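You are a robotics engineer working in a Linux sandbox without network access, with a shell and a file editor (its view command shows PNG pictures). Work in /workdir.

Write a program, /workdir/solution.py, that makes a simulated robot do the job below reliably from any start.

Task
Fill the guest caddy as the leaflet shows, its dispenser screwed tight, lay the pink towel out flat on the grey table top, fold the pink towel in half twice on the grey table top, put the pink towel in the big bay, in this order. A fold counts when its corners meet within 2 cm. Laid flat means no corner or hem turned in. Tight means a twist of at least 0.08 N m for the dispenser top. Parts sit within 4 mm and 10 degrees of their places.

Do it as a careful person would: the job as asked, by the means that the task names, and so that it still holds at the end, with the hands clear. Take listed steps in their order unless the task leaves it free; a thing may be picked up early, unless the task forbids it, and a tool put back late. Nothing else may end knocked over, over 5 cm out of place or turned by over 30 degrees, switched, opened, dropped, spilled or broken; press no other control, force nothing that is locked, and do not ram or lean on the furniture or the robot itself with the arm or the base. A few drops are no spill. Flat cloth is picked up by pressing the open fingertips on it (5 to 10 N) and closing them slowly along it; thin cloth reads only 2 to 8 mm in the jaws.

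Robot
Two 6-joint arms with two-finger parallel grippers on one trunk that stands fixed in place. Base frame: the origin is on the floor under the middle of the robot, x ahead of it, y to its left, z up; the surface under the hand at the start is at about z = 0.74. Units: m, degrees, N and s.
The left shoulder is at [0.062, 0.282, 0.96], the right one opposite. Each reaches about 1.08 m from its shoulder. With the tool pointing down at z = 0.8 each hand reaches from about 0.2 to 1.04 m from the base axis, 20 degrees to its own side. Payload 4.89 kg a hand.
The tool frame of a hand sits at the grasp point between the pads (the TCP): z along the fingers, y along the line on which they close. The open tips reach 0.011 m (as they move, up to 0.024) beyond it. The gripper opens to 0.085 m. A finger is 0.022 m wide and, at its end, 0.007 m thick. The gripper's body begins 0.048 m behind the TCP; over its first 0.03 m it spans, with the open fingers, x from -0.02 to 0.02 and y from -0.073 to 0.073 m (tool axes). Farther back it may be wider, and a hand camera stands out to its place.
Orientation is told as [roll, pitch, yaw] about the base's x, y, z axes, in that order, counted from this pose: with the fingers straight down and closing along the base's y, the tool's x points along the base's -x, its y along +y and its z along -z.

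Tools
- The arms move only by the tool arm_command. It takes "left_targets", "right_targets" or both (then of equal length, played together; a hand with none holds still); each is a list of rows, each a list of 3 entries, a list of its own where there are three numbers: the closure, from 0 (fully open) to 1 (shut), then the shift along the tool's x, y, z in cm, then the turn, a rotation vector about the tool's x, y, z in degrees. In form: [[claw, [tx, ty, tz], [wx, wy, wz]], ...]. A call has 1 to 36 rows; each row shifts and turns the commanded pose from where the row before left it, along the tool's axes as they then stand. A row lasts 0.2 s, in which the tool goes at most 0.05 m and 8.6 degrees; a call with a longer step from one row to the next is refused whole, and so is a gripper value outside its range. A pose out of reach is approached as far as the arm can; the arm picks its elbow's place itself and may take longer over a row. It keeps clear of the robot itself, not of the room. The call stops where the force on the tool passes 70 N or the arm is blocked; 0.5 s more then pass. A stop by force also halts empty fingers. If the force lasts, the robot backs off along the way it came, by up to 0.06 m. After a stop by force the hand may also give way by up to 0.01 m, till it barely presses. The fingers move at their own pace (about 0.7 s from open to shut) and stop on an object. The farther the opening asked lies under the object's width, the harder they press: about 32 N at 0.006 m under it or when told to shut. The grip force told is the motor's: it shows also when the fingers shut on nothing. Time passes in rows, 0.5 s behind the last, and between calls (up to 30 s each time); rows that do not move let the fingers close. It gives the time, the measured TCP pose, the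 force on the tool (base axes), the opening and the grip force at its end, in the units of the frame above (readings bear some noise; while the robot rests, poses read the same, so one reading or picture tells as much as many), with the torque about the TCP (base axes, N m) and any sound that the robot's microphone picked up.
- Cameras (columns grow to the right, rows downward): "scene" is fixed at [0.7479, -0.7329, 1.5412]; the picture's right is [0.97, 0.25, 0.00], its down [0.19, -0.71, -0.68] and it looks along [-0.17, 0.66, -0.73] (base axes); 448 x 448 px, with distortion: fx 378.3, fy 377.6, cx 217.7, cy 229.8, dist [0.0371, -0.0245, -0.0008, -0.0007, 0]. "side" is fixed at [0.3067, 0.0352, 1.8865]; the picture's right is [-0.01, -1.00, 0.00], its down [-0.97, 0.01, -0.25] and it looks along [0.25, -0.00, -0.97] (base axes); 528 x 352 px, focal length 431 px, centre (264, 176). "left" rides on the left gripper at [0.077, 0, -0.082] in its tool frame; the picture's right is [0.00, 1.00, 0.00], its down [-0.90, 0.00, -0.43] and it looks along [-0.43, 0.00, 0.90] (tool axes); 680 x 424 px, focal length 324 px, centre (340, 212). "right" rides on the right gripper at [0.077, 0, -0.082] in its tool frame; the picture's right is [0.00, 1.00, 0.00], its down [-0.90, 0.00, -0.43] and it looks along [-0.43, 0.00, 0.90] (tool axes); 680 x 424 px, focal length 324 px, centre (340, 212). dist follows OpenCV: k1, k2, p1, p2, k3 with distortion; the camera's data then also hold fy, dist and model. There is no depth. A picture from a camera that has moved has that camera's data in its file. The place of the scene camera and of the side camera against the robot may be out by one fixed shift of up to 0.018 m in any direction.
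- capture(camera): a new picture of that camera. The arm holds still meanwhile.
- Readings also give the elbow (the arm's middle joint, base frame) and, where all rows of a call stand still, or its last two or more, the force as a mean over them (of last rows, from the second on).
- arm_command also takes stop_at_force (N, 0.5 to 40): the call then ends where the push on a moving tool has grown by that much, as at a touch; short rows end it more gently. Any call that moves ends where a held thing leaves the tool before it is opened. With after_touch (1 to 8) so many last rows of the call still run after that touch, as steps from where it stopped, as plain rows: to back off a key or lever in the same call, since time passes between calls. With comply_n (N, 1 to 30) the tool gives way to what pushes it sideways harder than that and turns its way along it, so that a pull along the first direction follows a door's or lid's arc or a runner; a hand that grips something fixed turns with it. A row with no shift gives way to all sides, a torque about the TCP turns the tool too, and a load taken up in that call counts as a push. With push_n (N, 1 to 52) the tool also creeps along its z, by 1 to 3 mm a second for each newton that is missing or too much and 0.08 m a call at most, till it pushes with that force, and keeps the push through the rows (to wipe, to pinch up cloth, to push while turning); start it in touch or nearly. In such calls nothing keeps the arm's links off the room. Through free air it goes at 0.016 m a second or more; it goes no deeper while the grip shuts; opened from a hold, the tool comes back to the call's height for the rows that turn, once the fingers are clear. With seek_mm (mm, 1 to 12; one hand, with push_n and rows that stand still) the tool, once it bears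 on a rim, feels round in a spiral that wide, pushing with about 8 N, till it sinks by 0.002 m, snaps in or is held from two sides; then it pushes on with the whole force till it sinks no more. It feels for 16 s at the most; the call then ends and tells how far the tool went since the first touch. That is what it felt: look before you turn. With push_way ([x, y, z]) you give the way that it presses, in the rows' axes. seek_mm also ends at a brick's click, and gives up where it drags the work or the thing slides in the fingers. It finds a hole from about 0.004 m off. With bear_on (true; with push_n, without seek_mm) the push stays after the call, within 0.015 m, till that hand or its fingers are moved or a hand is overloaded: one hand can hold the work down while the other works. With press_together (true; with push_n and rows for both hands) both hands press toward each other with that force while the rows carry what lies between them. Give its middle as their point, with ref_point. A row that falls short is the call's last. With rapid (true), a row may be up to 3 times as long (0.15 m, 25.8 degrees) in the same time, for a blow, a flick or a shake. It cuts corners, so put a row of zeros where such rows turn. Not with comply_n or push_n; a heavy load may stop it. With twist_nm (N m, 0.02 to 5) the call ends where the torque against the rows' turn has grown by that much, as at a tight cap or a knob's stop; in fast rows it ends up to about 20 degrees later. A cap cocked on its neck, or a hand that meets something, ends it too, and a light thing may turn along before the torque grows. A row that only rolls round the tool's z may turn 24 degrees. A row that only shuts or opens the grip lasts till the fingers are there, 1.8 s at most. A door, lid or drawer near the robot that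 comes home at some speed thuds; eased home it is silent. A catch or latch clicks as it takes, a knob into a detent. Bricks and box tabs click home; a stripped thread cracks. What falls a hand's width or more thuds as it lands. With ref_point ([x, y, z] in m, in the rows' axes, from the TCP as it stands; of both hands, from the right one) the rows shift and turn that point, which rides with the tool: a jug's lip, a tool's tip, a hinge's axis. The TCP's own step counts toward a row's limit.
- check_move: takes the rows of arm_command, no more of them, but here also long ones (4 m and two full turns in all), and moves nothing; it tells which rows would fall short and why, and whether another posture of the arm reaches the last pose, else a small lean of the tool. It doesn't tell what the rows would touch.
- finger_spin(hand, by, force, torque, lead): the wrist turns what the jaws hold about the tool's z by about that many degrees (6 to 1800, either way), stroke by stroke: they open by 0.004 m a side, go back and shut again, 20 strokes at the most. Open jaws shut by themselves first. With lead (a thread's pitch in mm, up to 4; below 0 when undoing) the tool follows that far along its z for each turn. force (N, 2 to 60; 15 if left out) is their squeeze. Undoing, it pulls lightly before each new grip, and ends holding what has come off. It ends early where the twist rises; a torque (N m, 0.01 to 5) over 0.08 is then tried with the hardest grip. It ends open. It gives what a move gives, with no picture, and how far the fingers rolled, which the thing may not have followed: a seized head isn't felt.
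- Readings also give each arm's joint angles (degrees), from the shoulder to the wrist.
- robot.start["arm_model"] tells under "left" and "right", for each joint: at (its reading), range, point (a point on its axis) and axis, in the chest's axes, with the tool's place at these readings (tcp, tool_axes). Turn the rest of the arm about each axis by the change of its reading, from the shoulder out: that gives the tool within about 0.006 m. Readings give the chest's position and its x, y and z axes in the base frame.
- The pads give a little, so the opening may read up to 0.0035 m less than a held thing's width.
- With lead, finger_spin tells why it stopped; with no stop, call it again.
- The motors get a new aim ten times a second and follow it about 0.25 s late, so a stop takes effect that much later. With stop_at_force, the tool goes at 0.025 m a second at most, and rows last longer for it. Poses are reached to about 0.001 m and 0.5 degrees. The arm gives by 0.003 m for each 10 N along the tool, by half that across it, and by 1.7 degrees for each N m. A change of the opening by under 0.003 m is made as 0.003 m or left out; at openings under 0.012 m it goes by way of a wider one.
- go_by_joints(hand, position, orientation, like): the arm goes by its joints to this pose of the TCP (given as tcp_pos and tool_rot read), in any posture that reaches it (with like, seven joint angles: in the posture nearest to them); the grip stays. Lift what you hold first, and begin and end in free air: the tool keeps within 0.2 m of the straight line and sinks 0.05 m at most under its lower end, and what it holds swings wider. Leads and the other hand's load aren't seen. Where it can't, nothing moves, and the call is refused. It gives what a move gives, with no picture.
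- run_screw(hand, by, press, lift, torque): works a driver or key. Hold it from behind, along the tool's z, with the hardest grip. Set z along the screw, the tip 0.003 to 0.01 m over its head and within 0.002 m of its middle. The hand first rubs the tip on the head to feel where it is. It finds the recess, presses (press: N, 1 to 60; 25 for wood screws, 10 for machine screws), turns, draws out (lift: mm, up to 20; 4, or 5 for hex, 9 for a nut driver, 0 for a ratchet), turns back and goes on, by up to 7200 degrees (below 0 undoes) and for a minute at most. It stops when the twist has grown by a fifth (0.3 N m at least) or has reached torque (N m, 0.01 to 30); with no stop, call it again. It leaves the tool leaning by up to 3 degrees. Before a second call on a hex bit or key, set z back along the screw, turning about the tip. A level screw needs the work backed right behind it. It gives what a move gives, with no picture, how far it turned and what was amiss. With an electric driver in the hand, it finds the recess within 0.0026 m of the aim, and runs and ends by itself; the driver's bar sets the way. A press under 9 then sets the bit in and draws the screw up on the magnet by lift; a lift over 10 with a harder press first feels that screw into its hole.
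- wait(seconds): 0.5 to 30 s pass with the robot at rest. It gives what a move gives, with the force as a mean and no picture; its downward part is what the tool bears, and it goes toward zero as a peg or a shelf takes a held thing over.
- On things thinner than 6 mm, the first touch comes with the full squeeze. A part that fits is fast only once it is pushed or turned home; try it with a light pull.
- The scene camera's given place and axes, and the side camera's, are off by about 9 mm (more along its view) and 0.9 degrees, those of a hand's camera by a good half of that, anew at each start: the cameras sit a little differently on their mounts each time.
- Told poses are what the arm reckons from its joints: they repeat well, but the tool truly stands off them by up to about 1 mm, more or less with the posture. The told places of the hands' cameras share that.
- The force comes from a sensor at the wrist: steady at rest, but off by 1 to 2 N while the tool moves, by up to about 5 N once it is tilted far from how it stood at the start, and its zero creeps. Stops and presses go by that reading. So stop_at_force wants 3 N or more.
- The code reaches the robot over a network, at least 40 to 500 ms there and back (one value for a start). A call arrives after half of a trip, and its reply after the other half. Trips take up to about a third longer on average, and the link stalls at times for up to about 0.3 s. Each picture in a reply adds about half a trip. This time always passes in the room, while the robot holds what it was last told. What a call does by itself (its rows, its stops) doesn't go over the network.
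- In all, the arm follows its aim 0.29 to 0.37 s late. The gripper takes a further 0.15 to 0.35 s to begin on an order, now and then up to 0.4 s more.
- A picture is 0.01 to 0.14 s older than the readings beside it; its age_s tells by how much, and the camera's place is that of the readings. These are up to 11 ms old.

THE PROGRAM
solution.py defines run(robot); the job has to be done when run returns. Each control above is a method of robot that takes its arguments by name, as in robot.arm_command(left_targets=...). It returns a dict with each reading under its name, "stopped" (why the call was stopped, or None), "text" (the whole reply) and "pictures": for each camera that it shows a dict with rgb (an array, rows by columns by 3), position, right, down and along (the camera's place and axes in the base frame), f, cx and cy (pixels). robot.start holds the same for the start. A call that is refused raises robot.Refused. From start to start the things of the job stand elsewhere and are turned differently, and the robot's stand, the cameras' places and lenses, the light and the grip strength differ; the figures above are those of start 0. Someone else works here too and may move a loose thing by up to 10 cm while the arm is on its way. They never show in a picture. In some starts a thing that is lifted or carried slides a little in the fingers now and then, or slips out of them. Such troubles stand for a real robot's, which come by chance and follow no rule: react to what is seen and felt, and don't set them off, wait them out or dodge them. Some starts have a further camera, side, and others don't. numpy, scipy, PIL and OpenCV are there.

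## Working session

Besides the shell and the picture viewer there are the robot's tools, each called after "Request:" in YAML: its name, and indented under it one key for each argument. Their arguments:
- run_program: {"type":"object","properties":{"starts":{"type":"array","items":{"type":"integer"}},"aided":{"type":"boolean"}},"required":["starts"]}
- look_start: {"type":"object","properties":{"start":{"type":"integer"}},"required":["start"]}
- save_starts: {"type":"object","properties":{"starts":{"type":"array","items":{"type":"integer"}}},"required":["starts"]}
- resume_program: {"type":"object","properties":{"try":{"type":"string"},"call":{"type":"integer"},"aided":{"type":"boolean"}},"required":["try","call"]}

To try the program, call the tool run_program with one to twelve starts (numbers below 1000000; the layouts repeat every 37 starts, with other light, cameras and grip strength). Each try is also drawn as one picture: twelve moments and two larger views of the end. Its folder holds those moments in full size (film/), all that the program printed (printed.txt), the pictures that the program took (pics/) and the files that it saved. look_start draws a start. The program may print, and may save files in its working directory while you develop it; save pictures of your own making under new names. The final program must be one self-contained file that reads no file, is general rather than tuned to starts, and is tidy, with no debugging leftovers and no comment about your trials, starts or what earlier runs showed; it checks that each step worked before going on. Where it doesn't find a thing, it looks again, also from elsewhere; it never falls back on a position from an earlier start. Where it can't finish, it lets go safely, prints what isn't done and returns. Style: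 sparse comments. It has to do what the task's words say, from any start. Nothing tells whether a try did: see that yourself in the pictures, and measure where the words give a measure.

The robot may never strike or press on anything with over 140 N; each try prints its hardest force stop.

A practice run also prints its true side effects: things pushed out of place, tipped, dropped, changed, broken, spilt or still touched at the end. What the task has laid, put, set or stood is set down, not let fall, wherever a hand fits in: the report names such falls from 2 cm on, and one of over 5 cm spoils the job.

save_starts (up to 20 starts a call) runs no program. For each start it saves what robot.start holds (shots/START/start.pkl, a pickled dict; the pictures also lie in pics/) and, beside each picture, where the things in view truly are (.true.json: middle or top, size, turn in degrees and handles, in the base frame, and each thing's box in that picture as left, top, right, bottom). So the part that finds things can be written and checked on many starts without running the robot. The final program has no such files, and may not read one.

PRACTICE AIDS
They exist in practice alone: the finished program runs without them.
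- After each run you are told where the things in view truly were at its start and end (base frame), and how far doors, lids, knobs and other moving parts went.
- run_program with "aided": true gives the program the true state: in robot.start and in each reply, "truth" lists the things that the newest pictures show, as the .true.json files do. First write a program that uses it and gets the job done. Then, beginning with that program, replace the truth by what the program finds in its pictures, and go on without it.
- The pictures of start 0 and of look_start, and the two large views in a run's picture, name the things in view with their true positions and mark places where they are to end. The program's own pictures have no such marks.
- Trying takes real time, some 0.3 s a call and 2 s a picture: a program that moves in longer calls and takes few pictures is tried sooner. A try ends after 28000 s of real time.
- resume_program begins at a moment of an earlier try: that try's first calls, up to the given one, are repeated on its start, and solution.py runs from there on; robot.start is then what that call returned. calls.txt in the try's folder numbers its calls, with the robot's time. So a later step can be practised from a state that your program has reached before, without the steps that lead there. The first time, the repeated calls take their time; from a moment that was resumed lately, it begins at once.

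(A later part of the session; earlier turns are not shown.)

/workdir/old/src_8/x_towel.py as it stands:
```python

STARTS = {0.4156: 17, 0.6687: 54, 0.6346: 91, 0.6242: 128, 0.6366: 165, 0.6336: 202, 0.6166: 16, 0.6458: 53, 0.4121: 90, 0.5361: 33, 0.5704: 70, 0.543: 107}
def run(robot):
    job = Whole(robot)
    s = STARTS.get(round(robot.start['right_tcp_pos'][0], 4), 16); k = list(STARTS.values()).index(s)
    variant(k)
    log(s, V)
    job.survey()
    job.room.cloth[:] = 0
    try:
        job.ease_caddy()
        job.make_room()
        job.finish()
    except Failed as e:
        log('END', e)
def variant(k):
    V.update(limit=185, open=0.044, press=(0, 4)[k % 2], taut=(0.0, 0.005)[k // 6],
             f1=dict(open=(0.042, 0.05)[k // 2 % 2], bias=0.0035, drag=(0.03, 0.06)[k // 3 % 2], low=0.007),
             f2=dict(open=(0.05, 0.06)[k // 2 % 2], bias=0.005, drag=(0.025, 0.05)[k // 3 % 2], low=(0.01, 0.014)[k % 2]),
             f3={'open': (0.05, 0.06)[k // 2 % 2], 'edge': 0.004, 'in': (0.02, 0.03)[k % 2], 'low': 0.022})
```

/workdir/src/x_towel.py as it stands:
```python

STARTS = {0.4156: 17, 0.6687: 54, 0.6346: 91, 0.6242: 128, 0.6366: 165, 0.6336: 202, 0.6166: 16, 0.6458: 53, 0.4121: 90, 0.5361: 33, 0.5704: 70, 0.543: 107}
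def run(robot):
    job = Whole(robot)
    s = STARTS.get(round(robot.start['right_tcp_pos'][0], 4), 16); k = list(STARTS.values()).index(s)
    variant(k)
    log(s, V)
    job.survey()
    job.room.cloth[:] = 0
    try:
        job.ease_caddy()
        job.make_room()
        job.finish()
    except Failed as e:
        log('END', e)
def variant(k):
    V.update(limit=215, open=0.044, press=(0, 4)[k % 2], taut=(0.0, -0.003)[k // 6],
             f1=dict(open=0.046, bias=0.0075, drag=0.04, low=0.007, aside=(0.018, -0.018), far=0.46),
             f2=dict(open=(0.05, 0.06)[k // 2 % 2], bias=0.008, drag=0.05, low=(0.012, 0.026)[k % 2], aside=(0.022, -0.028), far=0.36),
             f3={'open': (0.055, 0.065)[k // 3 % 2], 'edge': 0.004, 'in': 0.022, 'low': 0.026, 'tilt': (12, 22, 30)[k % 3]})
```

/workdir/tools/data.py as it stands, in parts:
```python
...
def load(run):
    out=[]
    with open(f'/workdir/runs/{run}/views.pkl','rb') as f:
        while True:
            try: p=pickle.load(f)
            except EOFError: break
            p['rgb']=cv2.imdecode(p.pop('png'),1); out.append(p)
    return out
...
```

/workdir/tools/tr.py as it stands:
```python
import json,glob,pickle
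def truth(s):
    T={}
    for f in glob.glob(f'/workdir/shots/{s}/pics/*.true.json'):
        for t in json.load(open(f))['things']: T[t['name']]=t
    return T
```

```bash
cd /workdir; tail -22 runs/024_start107/log.txt | cut -c1-220; tail -8 runs/024_start107/calls.txt | cut -c1-260; cat tools/tq2.py; python tools/tq2.py 024 17 54 91 128 165 202 16 53 90 33 70 107 | cut -c1-230
```

```text
 152   T [[0.712,-0.335,0.743],[0.441,-0.314,0.743],[0.469,0.09,0.743],[0.741,0.079,0.744]] 0.990 0.747 sides [0.272,0.405,0.272,0.415]
 152   O [0.596,-0.119] -4.4 [0.286,0.422] area 1.029 whole FLAT [0.437,-0.316]:0.8 [0.711,-0.34]:0.9 [0.743,0.081]:0.8 [0.468,0.093]:0.9
 152   four [[743.2,80.7],[711.2,-339.7],[467.7,93.5],[436.9,-315.9]]
 152 pair 0.360 0.080 True -4/0 -4/-12
 173 pinch 46 c-1 l off [ 0.7  0.  -3. ] yaw -4 F [-1.1,0.2,7.1] gap 5.5 
 173   at l [710.4,-120.8,744.0]
 173 pinch 46 c-1 r off [ 1.9 -0.3 -5. ] yaw -4 F [0.3,-0.9,7.5] gap 7.0 
 173   at r [473.3,-105.2,744.1]
 175 carry l off [-1.1  0.5 -4.9] yaw -4 F [-0.5,0.8,-0.3] gap 5.5 
 175 carry r off [-0.3 -0.  -3.4] yaw -4 F [0.9,-0.4,-1.0] gap 3.5 
 180 carry l off [-0.1  0.6 -0.1] yaw -0 F [0.0,0.2,-0.6] gap 5.5 
 180 carry r off [ 0.3  0.7 -0.4] yaw -0 F [0.1,-0.3,0.4] gap 3.5 
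 180   Tp [[0.731,0.093,0.765],[0.463,0.115,0.77],[0.458,0.123,0.77],[0.73,0.11,0.767]] 0.090 0.973 sides [0.269,0.009,0.272,0.017]
 187 carry l off [ 1.2  1.2 -0.4] yaw 0 F [-0.4,1.8,3.5] gap 5.5 
 187 carry r off [1.1 0.6 0.5] yaw 0 F [0.4,1.5,2.2] gap 3.5 
 187   Tp [[0.734,0.023,0.745],[0.456,0.018,0.743],[0.454,0.025,0.748],[0.732,0.029,0.751]] 0.500 0.768 sides [0.278,0.009,0.278,0.009]
 193 pic 13 r
 193   T [[0.734,0.019,0.745],[0.457,0.017,0.743],[0.455,0.025,0.748],[0.733,0.024,0.751]] 0.520 0.761 sides [0.277,0.01,0.278,0.008]
 193   O [0.604,-0.072] -0.7 [0.297,0.219] area 0.403 cut  [0.469,-0.179]:1.1 [0.75,-0.182]:2.3
 193   four [[750.2,-181.9],[468.9,-179.3],[456.6,9.1],[659.2,35.0]]
 193 pair 0.816 0.039 False -76/-0 104/0
 193 END the arms would meet
72 179.7 s arm_command
73 179.8 s capture
74 186.8 s arm_command
75 187.0 s capture
76 190.1 s arm_command
77 191.6 s arm_command
78 192.6 s arm_command
79 192.7 s capture
import sys; sys.path.insert(0,'/workdir/tools')
from tq import *
for s in sys.argv[2:]:
    S=stages(sys.argv[1],s)
    if len(S)<2 or 'after' not in S[1]: continue
    fl,nl,nr,fr=order(S[0]['before']); L1,L2,L3,L4=nl,nr,fr,fl
    a=S[1]; T=a['before']; H=a['peek'][0]; A=a['after']
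    d=unit=(T[L3]-T[L2])[:2]; d=d/np.linalg.norm(d)
    offs=[(p-(T[i]+T[j])/2)[:2]@d for p in sorted(a['at'].values(),key=lambda p:-p[1]) for i,j in ((L2,L3),(L1,L4))]
    f=lambda X,i,j:'(%3d,%3d)'%tuple((X[i]-X[j])[:2])
    D=np.linalg.norm((A[:,None]-A[None])[...,:2],axis=2).max()
    print(s.ljust(4),'off in/out',' '.join('%3.0f'%o for o in offs),'gaps',a['carry'][:4],'hang in %3d out %3d sum %3d'%(H[L3,2]-H[L2,2],H[L4,2]-H[L1,2],H[L4,2]+H[L1,2]-H[L3,2]-H[L2,2]),
          'res L1',f(A,L1,L2),'L3',f(A,L3,L2),'L4',f(A,L4,L2),'max %d'%D)
    if len(S)>2 and 'after' in S[2]:
        a=S[2]; A=a['after'][:,[1,0,2]]*(-1,1,1); H=a['peek'][0]; D=np.linalg.norm((A[:,None]-A[None])[...,:2],axis=2).max()
        print('        stow gaps',str(a['carry'][:4]).ljust(26),'hang',' '.join('%3d'%(H[L2,2]-H[i,2]) for i in (L1,L3,L4)),'z2 %3d'%H[L2,2],'           res L1',f(A,L1,L2),'L3',f(A,L3,L2),'L4',f(A,L4,L2),'max %d'%D)
17   off in/out   9   2   5  -3 gaps [8.4, 9.2, 8.4, 9.2] hang in  28 out  20 sum  26 res L1 (-34,  6) L3 (-34, -4) L4 (-34, -8) max 34
        stow gaps [9.7, 12.0, 9.2, 10.5]     hang  -7 -34 -47 z2  39            res L1 (-17,  5) L3 (-28,-11) L4 (-27,-15) max 30
54   off in/out  -2  13   6  21 gaps [8.4, 5.5, 8.4, 5.5] hang in  -6 out   8 sum  28 res L1 (-19,  5) L3 ( 12, -8) L4 ( -1,  0) max 33
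        stow gaps [9.6, 10.1, 9.1, 8.4]      hang -10   4 -20 z2  44            res L1 (-15,  9) L3 (  9,-10) L4 ( -7, -3) max 30
91   off in/out   0  18   1  19 gaps [8.3, 8.9, 8.3, 8.9] hang in  -2 out  17 sum  25 res L1 (-15,  3) L3 (  4, -7) L4 (-25,  9) max 33
        stow gaps [8.3, 8.9, 7.6, 8.3]       hang   7   0 -40 z2  38            res L1 (  0,  3) L3 (  7,-19) L4 (-24, -1) max 35
165  off in/out   6   8  10  12 gaps [9.2, 8.1, 9.2, 8.1] hang in   5 out   6 sum  19 res L1 (-23, 11) L3 (  1, -2) L4 (-13, 10) max 27
        stow gaps [9.5, 9.5, 9.2, 9.2]       hang  14  -7 -23 z2  41            res L1 (  4,  1) L3 (  2,-10) L4 ( -7, -2) max 12
202  off in/out   9  35   5  31 gaps [7.2, 6.4, 7.2, 6.4] hang in  39 out  76 sum  37 res L1 ( -6,-12) L3 (-33,  9) L4 (-52, 13) max 53
        stow gaps [9.6, 10.0, 9.6, 8.8]      hang   7 -37 -80 z2  24            res L1 (  0,-11) L3 (-33,  8) L4 (-67, 13) max 71
16   off in/out   1  14  10  23 gaps [10.3, 10.6, 10.3, 10.6] hang in   0 out  16 sum  30 res L1 (-25,  4) L3 (  6,-12) L4 (-21,  1) max 34
        stow gaps [8.7, 8.7, 8.4, 8.4]       hang  -5   3 -35 z2  39            res L1 (-10,  8) L3 (  8,-16) L4 (-18, -7) max 30
53   off in/out   8  32   6  30 gaps [8.6, 10.1, 8.2, 10.1] hang in   3 out  56 sum  29 res L1 (  1,-19) L3 (  5, -7) L4 (-32,  2) max 39
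        stow gaps [11.7, 10.1, 11.3, 9.7]    hang   2   3 -43 z2  51            res L1 ( -1, -9) L3 ( 11,-12) L4 (-19, -6) max 30
90   off in/out   8   6   5   2 gaps [6.8, 8.8, 6.8, 8.8] hang in  30 out  18 sum  38 res L1 (-46,  5) L3 (-31, 16) L4 (-33, -2) max 46
        stow gaps [9.2, 6.1, 8.8, 4.4]       hang  31 -47 -53 z2  76            res L1 ( 13,-27) L3 (-39,  4) L4 (-29, -4) max 60
33   off in/out  -4 -32  10 -17 gaps [4.1, 7.7, 4.1, 7.7] hang in   0 out -69 sum  79 res L1 ( -7, 94) L3 ( 44, -6) L4 ( 85, 16) max 120
70   off in/out -24   1  14  39 gaps [8.4, 6.0, 8.4, 6.0] hang in -65 out -31 sum  12 res L1 ( -9, -6) L3 ( 81,-63) L4 ( 51,-47) max 106
        stow gaps [6.0, 4.4, 5.6, 3.6]       hang  37  84  49 z2 127            res L1 ( 17,-14) L3 ( 95,-34) L4 ( 69,-35) max 100
```

```bash
cd /workdir; cat tools/tc.py; cat tools/tq.py | head -40; python tools/tc.py 3 600 2.2 024_start16:-2 024_start91:-2 024_start165:-2 024_start54:-2 024_start17:-2 024_start53:-2
```

```text
# crops around the towel: python tools/tc.py COLS SIZE ZOOM run:tags ...
import sys
__name__='x'; exec(open('/workdir/tools/t_outline.py').read())
ims=[];lab=[]
n=int(sys.argv[2]); z=float(sys.argv[3])
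for a in sys.argv[4:]:
    run,_,sel=a.partition(':'); V=views8(run)
    tags=eval('['+sel+']'); last=V[-1].tag
    tags=[t if t>=0 else last+1+t for t in tags]
    for v in [v for v in V if v.tag in tags]:
        im=bgr(v.raw).copy()
        t=v.raw['truth'].get('pink towel')
        try: u=v.project(Outline(v).middle)
        except Failed: u=(340,212)
        im=cv2.resize(cv2.getRectSubPix(im,(n,n),(float(u[0]),float(u[1]))),None,fx=z,fy=z,interpolation=cv2.INTER_CUBIC)
        if t:
            for k,p in enumerate(v.project(np.array(t['own_corners']))): cv2.circle(im,tuple(((p-u+n/2)*z).round().astype(int)),2,(0,255,255),1)
        ims.append(im); lab.append('%s %d'%(run[9:],v.tag))
montage(ims,int(sys.argv[1]),'v/m.png',1,lab)
import sys,re,numpy as np
# per-stage analysis of folds
def stages(run,s):
    L=open(f'/workdir/runs/{run}_start{s}/log.txt').read().split('\n')
    k=[i for i,l in enumerate(L) if 'FLAT' in l]
    if not k: return []
    out=[]; T=None; cur=None
    for l in L[k[0]-1:]:
        m=re.search(r'  (T\w*) (\[\[.*?\]\])',l)
        if m:
            X=np.array(eval(m[2]))*1000; X[:,2]-=740
            if m[1]=='T':
                T=X
                if cur is not None and len(cur['peek'])==2 and 'after' not in cur: cur['after']=X
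            elif cur is not None: cur['peek'].append(X)
        if ' pair ' in l: cur=dict(before=T,at={},peek=[],gap={},carry=[]); out.append(cur)
        m=re.search(r'  at (\w) (\S+)',l)
        if m and cur is not None: cur['at'][m[1]]=np.array(eval(m[2]))
        m=re.search(r'pinch \S+ \S+ (\w) .*gap (\S+)',l)
        if m and cur is not None: cur['gap'][m[1]]=float(m[2])
        m=re.search(r'carry (\w) .*gap (\S+)',l)
        if m and cur is not None: cur['carry'].append(float(m[2]))
    return out
def order(T):
    c=T.mean(0); return [max(range(4),key=lambda i:(T[i]-c)[:2]@d) for d in ((1,1),(-1,1),(-1,-1),(1,-1))]
if __name__=='__main__':
  for s in sys.argv[2:]:
    S=stages(sys.argv[1],s)
    if not S or 'after' not in S[0]: continue
    a=S[0]; fl,nl,nr,fr=order(a['before']); T=a['before']; txt=[]
    for name,(p,q) in (('far',(fl,fr)),('near',(nl,nr))):
        mid=(T[p]+T[q])/2; d=(T[p]-T[q])[:2]; n=np.linalg.norm(d)
        at=min(a['at'].items(),key=lambda x:np.linalg.norm((x[1]-mid)[:2])) if a['at'] else ('?',mid)
        H=a['peek'][0]; A=a['after']
        txt.append('%s len %d %s off %5.1f hang %3d res (%3d,%3d)'%(name,n,at[0],(at[1]-mid)[:2]@d/n,H[q,2]-H[p,2],*(A[p]-A[q])[:2]))
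    print(s.ljust(4),' | '.join(txt))
```

View /workdir/v/m.png

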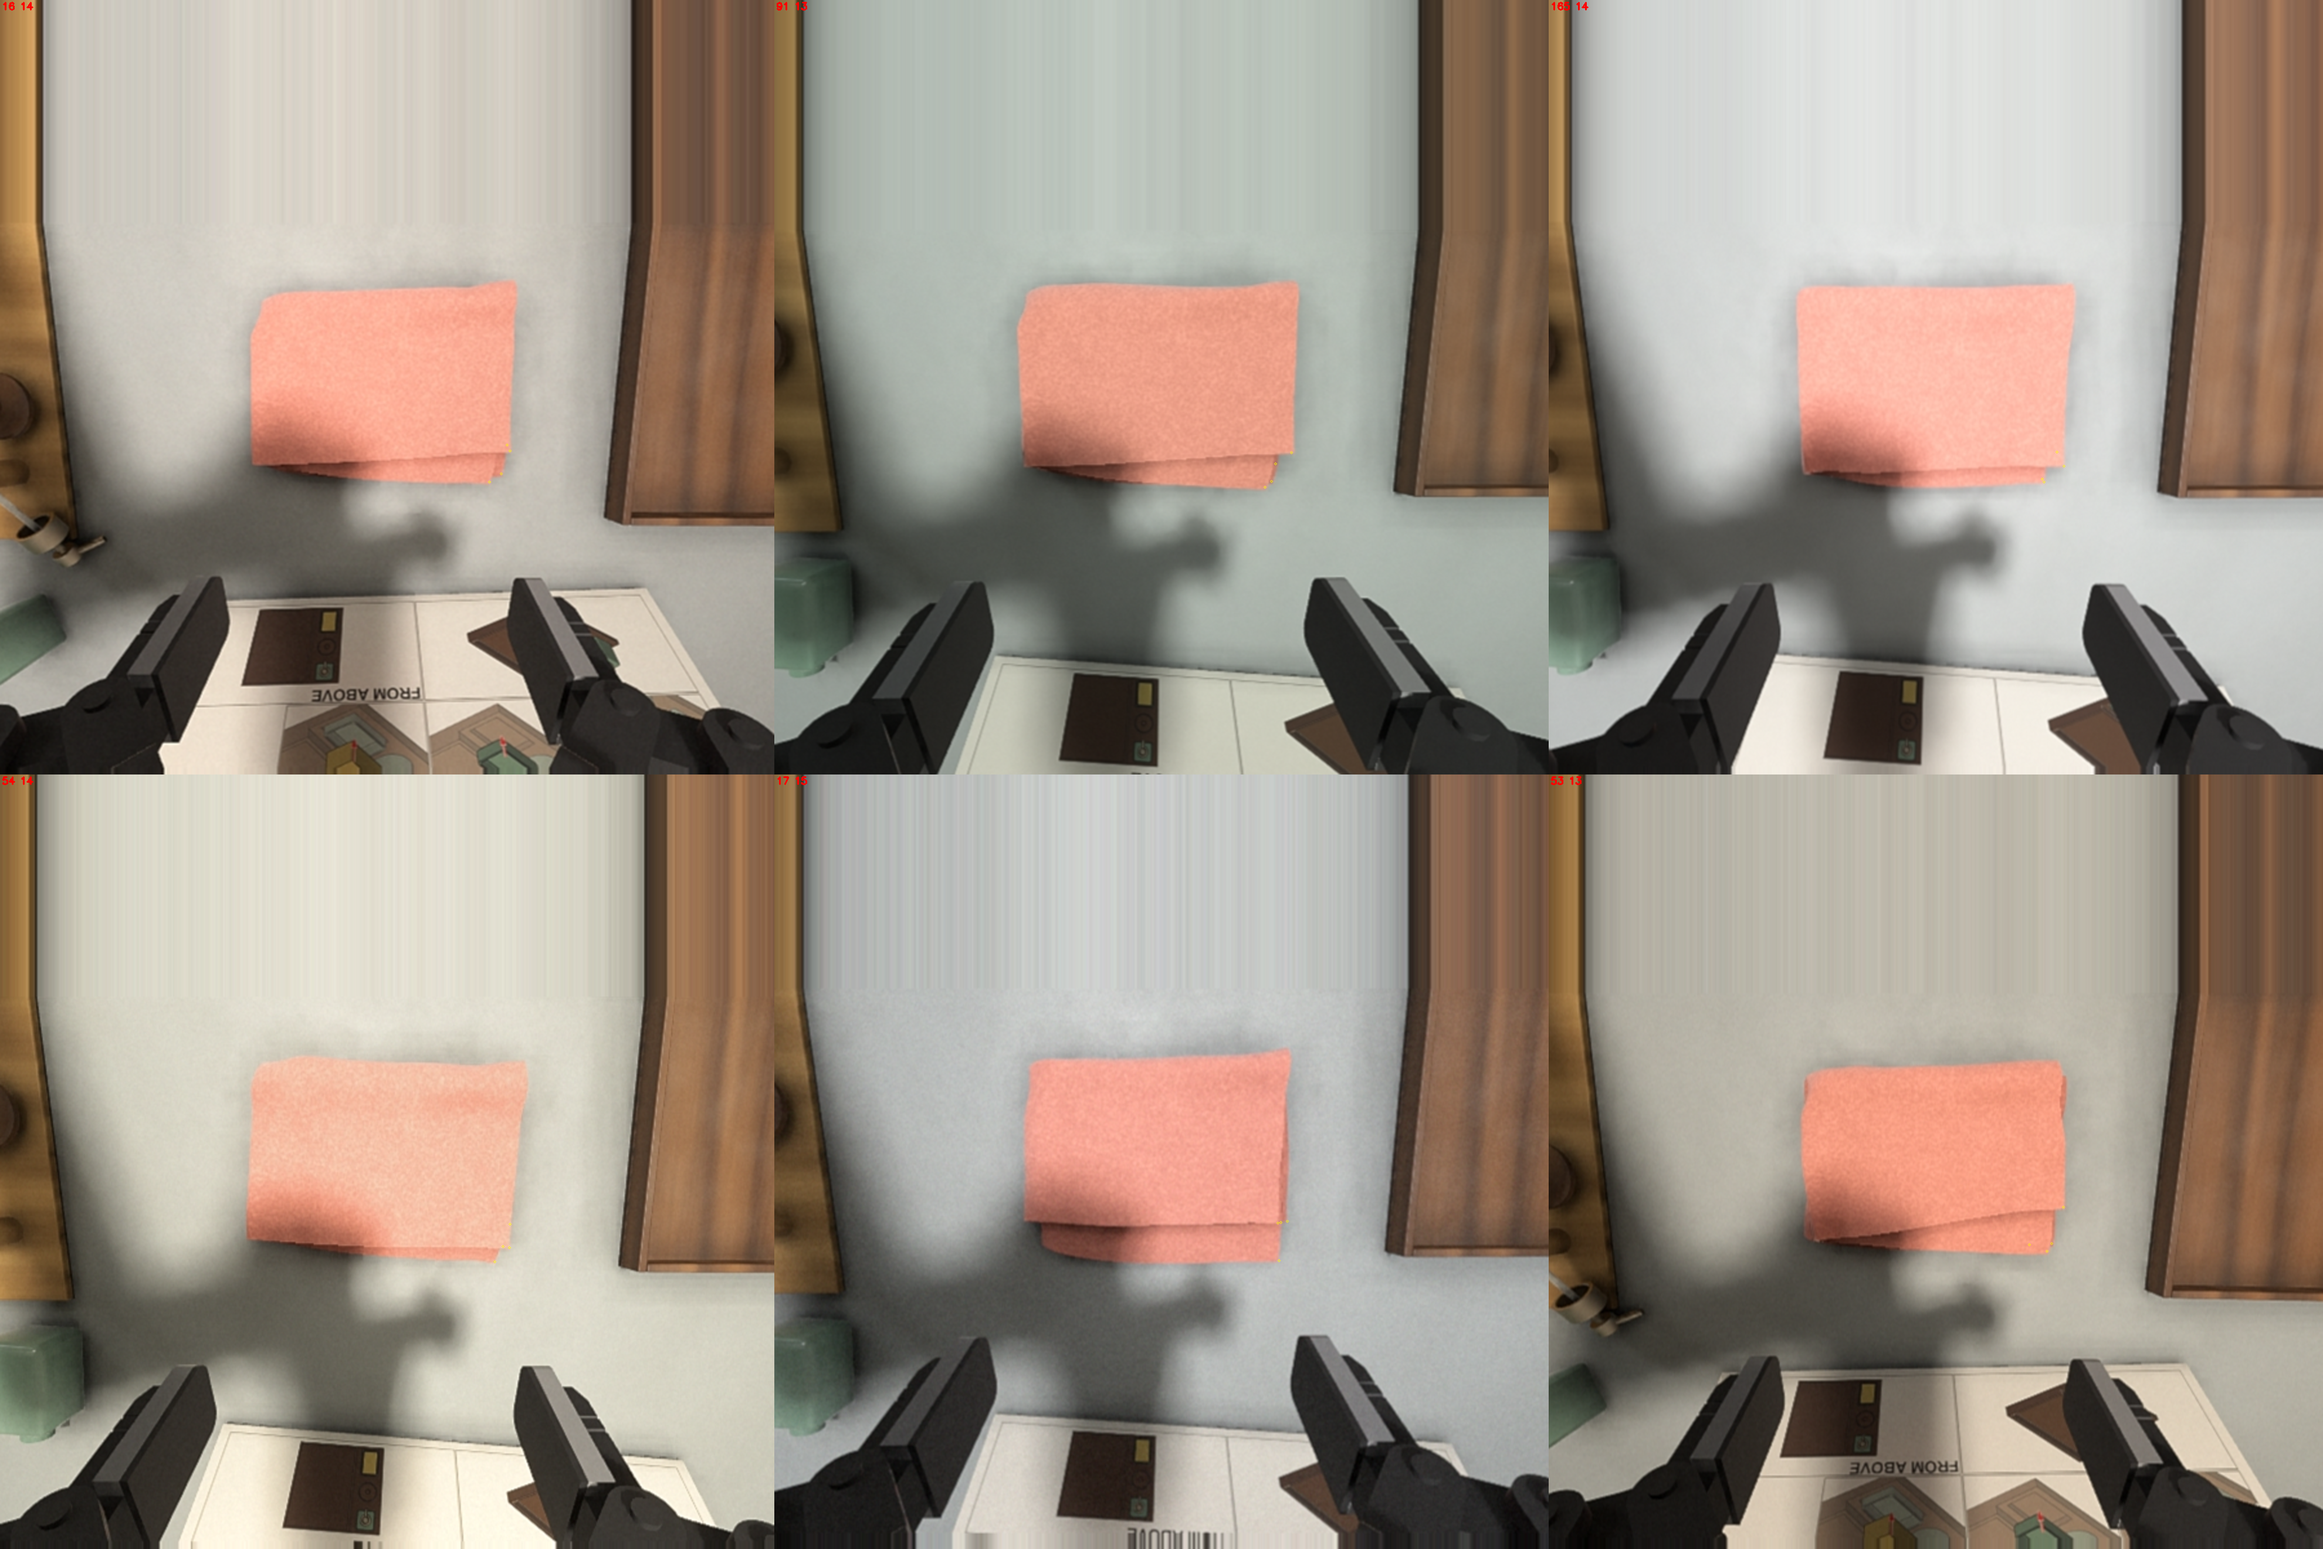

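```bash
cd /workdir; ls runs/024_start107 runs/024_start107/film | head -40; cat runs/024_start107/printed.txt; grep -n "zone" runs/024_start107/log.txt; tail -8 runs/024_start33/calls.txt; grep -n "" runs/024_start70/calls.txt | tail -32 | head -14; cat /tmp/m2.py; cat tools/mock.py
```

```text
runs/024_start107:
calls.txt
film
film.png
log.txt
pics
printed.txt
solution.py
start.pkl
views.pkl

runs/024_start107/film:
00_0s.png
01_19s.png
02_30s.png
03_49s.png
04_63s.png
05_78s.png
06_90s.png
07_107s.png
08_126s.png
09_147s.png
10_173s.png
11_193s.png
13:  32 zone 0.416 0.769 -0.344 0.123 [0.589,-0.11,0.74] 0.031
132 315.5 s arm_command
133 319.7 s arm_command
134 320.8 s arm_command
135 325.4 s arm_command
136 325.5 s capture
137 330.7 s arm_command
138 330.7 s capture
139 334.0 s arm_command
67:67 161.1 s arm_command
68:68 161.2 s capture
69:69 164.2 s arm_command
70:70 165.8 s arm_command
71:71 166.7 s arm_command
72:72 166.8 s capture
73:73 173.6 s arm_command
74:74 174.9 s arm_command
75:75 176.8 s arm_command
76:76 181.4 s arm_command
77:77 182.5 s arm_command
78:78 186.0 s arm_command
79:79 186.1 s capture
80:80 191.6 s arm_command
src=open('/workdir/tools/mock.py').read()
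src=src.replace("def keep(*a): pass","""def keep(*a): pass
import traceback
_ap=Body.apart
def ap(self,poses):
    d=_ap(self,poses)
    if d<0.015:
        a,b=(h.balls(poses.get(h,h.pose)) for h in (self.left,self.right))
        D=(np.linalg.norm(a[:,None,:3]-b[:,:3],axis=2)-a[:,3:]-b[:,3]); i=np.unravel_index(D.argmin(),D.shape)
        print('apart %.3f'%d,i,[(poses.get(h,h.pose).p.round(2).tolist(),round(yaw_of(poses.get(h,h.pose).R)),round(angle(poses.get(h,h.pose).R[:,2],-UP))) for h in (self.left,self.right)],[f.name for f in traceback.extract_stack()[-7:-2]])
    return max(d,0.02)
Body.apart=ap
""")
exec(src)
exec(open('/workdir/tools/dev.py').read()); exec(open('/workdir/src/x_towel.py').read())
from tr import truth
class Mock:
    class Refused(Exception): pass
    def __init__(self,s):
        self.start=pickle.load(open(f'shots/{s}/start.pkl','rb')); self.H={k:Hand(k,self.start) for k in('left','right')}; self.t=0; self.polys=[]; self.n=0
    def reply(self):
        r=dict(self.start); r.update(stopped=None,time_s=self.t,text='')
        for k,h in self.H.items():
            e=Rotation.from_matrix(h.R@DOWN).as_euler('xyz',degrees=True)
            r[k+'_tcp_pos']=h.p.tolist(); r[k+'_tool_rot']=e.tolist(); r[k+'_finger_gap']=max(0.008,0.0852*(1-h.claw))
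        return r
    def arm_command(self,left_targets=None,right_targets=None,**o):
        self.n+=1; n=len(left_targets or right_targets); assert 1<=n<=36; self.t+=0.2*n+0.9; bad=set()
        for i in range(n):
            if 'after_touch' in o and i<n-1 and norm(self.H['left'].p-self.H['right'].p)>self.lengths[0]: continue
            for k,rows in(('left',left_targets),('right',right_targets)):
                if not rows: continue
                c,t,w=rows[i]; h=self.H[k]; assert norm(t)<=(15 if 'rapid' in o else 5) and norm(w)<=8.6 and 0<=c<=1
                h.p=h.p+h.R@vec(*t)/100; h.R=h.R@rot(w); h.claw=c
                if not h.reaches(h.pose): bad.add((k,'reach',tuple(h.p.round(2).tolist()),round(yaw_of(h.R))))
                if h.pose(0,0,tip_reach(0.0852*(1-c)))[2]<TABLE+0.002: bad.add((k,'table'))
                cl=h.pose(gripper_cloud(max(0.008,0.0852*(1-c))))
                for nm,(sh,po) in zip(('walls','board','post','easel')+tuple(room.parts),room.solids()):
                    d=sh.distance(po.inverse()(cl))
                    if self.n>8 and d<0.003 and not(nm=='board' and d>-0.01): bad.add((k,nm,round(float(d),3)))
            for z in(0,-0.12,-0.24):
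                d=norm(self.H['left'].pose(0,0,z)-self.H['right'].pose(0,0,z))
                if d<0.14: bad.add(('close',round(d,2)))
        if 'after_touch' in o: self.lengths.pop(0)
        if bad: print('  call',self.n,sorted(bad,key=str)[:3],len(bad))
        return self.reply()
    def poly(self):
        import traceback
        names=[f.name for f in traceback.extract_stack()]
        for n in names[::-1]:
            if n in self.polys:
                p=self.polys[n]; return p.pop(0) if len(p)>1 else p[0]
    def capture(self,camera):
        if camera=='scene': return {}
        h=self.H[camera]; im=np.full((424,680,3),150,np.uint8); cam=h.pose@CAMERA
        q=(np.array([at(p,CLOTH) for p in self.poly()])-cam.p)@cam.R; uv=q[:,:2]/q[:,2:]*323.7+[339.5,211.5]
        cv2.fillPoly(im,[(uv*8).astype(np.int32)],(235,150,130),cv2.LINE_AA,3)
        return {'pictures':{camera:dict(rgb=im,f=323.7,cx=340,cy=212)}}
def keep(*a): pass
def keep_start(*a): pass
import io,contextlib,traceback
def log(*a):
    if a[0]=='pair': print('   ',*[_f(x) for x in a])
for s,f in eval(sys.argv[1]):
    r=Mock(s); J=Whole(r); T=truth(s); room=J.room; k=f
    variant(k)
    room.caddy=Pose(at(T['guest caddy']['centre'],.74)); t=T['guest set board']; room.board=Pose(at(t['centre'],.74),rz(wrap(t['yaw']+90,180)))
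    t=T['caddy leaflet']; room.leaflet=Pose(at(t['centre'],.74),rz(t['yaw']+90))@Pose([-.0965,0,0])
    for h in(J.left,J.right): h.mount['known']=True
    J.ease_caddy(); J.make_room(); room.parts.update({n:room.goal(n) for n in WELL_X}); room.parts.update({n:room.goal(n)@Pose([0,0,0],rz(180)) for n in SEATS}); print('start',s,J.centre.round(3),round(J.near,3),round(J.far,3),np.round(J.free_band(),3)); c=J.centre; st=min(J.far-0.035,c[0]+0.15); P=lambda *a:[c[:2]+p for p in a]
    flat=P((0.135,0.206),(-0.135,0.206),(-0.135,-0.206),(0.135,-0.206)); g=c[0]+0.135-min(J.far-0.05,c[0]+0.115); strip=P((0.135-g,0.206),(-g,0.2),(-g,-0.2),(0.135-g,-0.206))
    r.polys=dict(spread=[P((0.1,0.1),(0.1,-0.02),(-0.05,-0.1),(-0.1,0),(0,0.1)),P((0.135,0.206),(-0.05,0.2),(-0.135,0.1),(-0.135,-0.206),(0.135,-0.206)) if f%2 else P((-0.135,0.206),(0.05,0.2),(0.135,0.1),(0.135,-0.206),(-0.135,-0.206)),flat],
      trail=[P((0,-0.06),(0.08,0.02),(0.05,0.4),(-0.05,0.4),(-0.08,0.02))],
      take_flap=[[(st-0.07,c[1]-0.08),(st-0.25,c[1]-0.23),(st-0.25,c[1]+0.23),(st-0.07,c[1]+0.08),(st-0.13,c[1])]],
      halve=[[p+(0,0.03) for p in P((0.135,0.105),(-0.135,0.105),(-0.135,-0.105),(0.135,-0.105))],[p+(min(J.far-0.025,max(c[0]+0.11,0.57))-0.11-c[0],0.03) for p in P((0.073,0.108),(-0.073,0.108),(-0.073,-0.108),(0.073,-0.108))]],stow=[P((0.135,0.5),(0,0.5),(0,0.3),(0.135,0.3))])
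    Outline.right_flap_on_top=lambda s: f%3==0
    r.lengths=[0.46,0.35,0.35,0.35,0.35]
    if len(sys.argv)>2: r.polys['spread']=[flat]
    try: J.finish()
    except Failed as e: print('  FAILED',e,[f.name for f in traceback.extract_tb(e.__traceback__)])
    print('  time',r.t,'calls',r.n,len(r.polys))
```

```bash
cd /workdir; python -c "
import cv2
a=cv2.imread('runs/024_start107/film/11_193s.png');print(a.shape);cv2.imwrite('v/m.png',cv2.resize(a,None,fx=700/a.shape[1],fy=700/a.shape[1]))"; grep -n "" runs/024_start107/calls.txt | tail -16 | cut -d: -f2 | tr '\n' ';'; echo; for s in 16 91 165; do grep -n "" runs/024_start$s/calls.txt | tail -48 | head -16 | cut -d: -f2 | tr '\n' ';'; echo; done; python - <<'E'
import pickle
f=open('/workdir/runs/024_start107/views.pkl','rb')
while True:
    try: p=pickle.load(f)
    except EOFError: break
    if p['tag']>=11: print(p['tag'],p['tool'][0],p['tool'][1].round(2).tolist(),p['tool'][2],p['position'])
E
```

```text
(400, 640, 3)
64 148.6 s arm_command;65 152.3 s arm_command;66 152.4 s capture;67 160.3 s arm_command;68 161.7 s arm_command;69 163.8 s arm_command;70 173.4 s arm_command;71 175.2 s arm_command;72 179.7 s arm_command;73 179.8 s capture;74 186.8 s arm_command;75 187.0 s capture;76 190.1 s arm_command;77 191.6 s arm_command;78 192.6 s arm_command;79 192.7 s capture;
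56 128.9 s arm_command;57 131.9 s arm_command;58 136.0 s arm_command;59 139.4 s arm_command;60 139.6 s capture;61 144.6 s arm_command;62 147.3 s arm_command;63 150.9 s arm_command;64 151.2 s capture;65 158.0 s arm_command;66 159.5 s arm_command;67 161.5 s arm_command;68 170.2 s arm_command;69 171.5 s arm_command;70 176.0 s arm_command;71 176.2 s capture;
45 92.6 s arm_command;46 95.6 s arm_command;47 98.7 s arm_command;48 101.4 s arm_command;49 101.5 s capture;50 106.5 s arm_command;51 109.1 s arm_command;52 113.0 s arm_command;53 113.1 s capture;54 119.9 s arm_command;55 121.2 s arm_command;56 123.2 s arm_command;57 136.1 s arm_command;58 137.8 s arm_command;59 142.3 s arm_command;60 142.4 s capture;
56 132.4 s arm_command;57 136.1 s arm_command;58 139.7 s arm_command;59 142.1 s arm_command;60 142.4 s capture;61 147.7 s arm_command;62 150.4 s arm_command;63 154.1 s arm_command;64 154.5 s capture;65 162.5 s arm_command;66 163.9 s arm_command;67 166.0 s arm_command;68 174.5 s arm_command;69 176.3 s arm_command;70 180.8 s arm_command;71 181.1 s capture;
11 [ 0.6637 -0.1093  1.1522] [[-0.96, -0.0, -0.28], [-0.0, 1.0, -0.01], [0.28, -0.01, -0.96]] 0.0846 [ 0.6127 -0.1086  1.2514]
12 [ 0.6647 -0.1095  1.1522] [[-0.96, -0.0, -0.28], [0.0, 1.0, -0.0], [0.28, -0.0, -0.96]] 0.085 [ 0.6137 -0.1084  1.2511]
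13 [ 0.4678 -0.2042  0.8797] [[-0.98, -0.0, 0.2], [-0.0, 1.0, 0.01], [-0.2, 0.01, -0.98]] 0.085 [ 0.376  -0.2045  0.9429]
```

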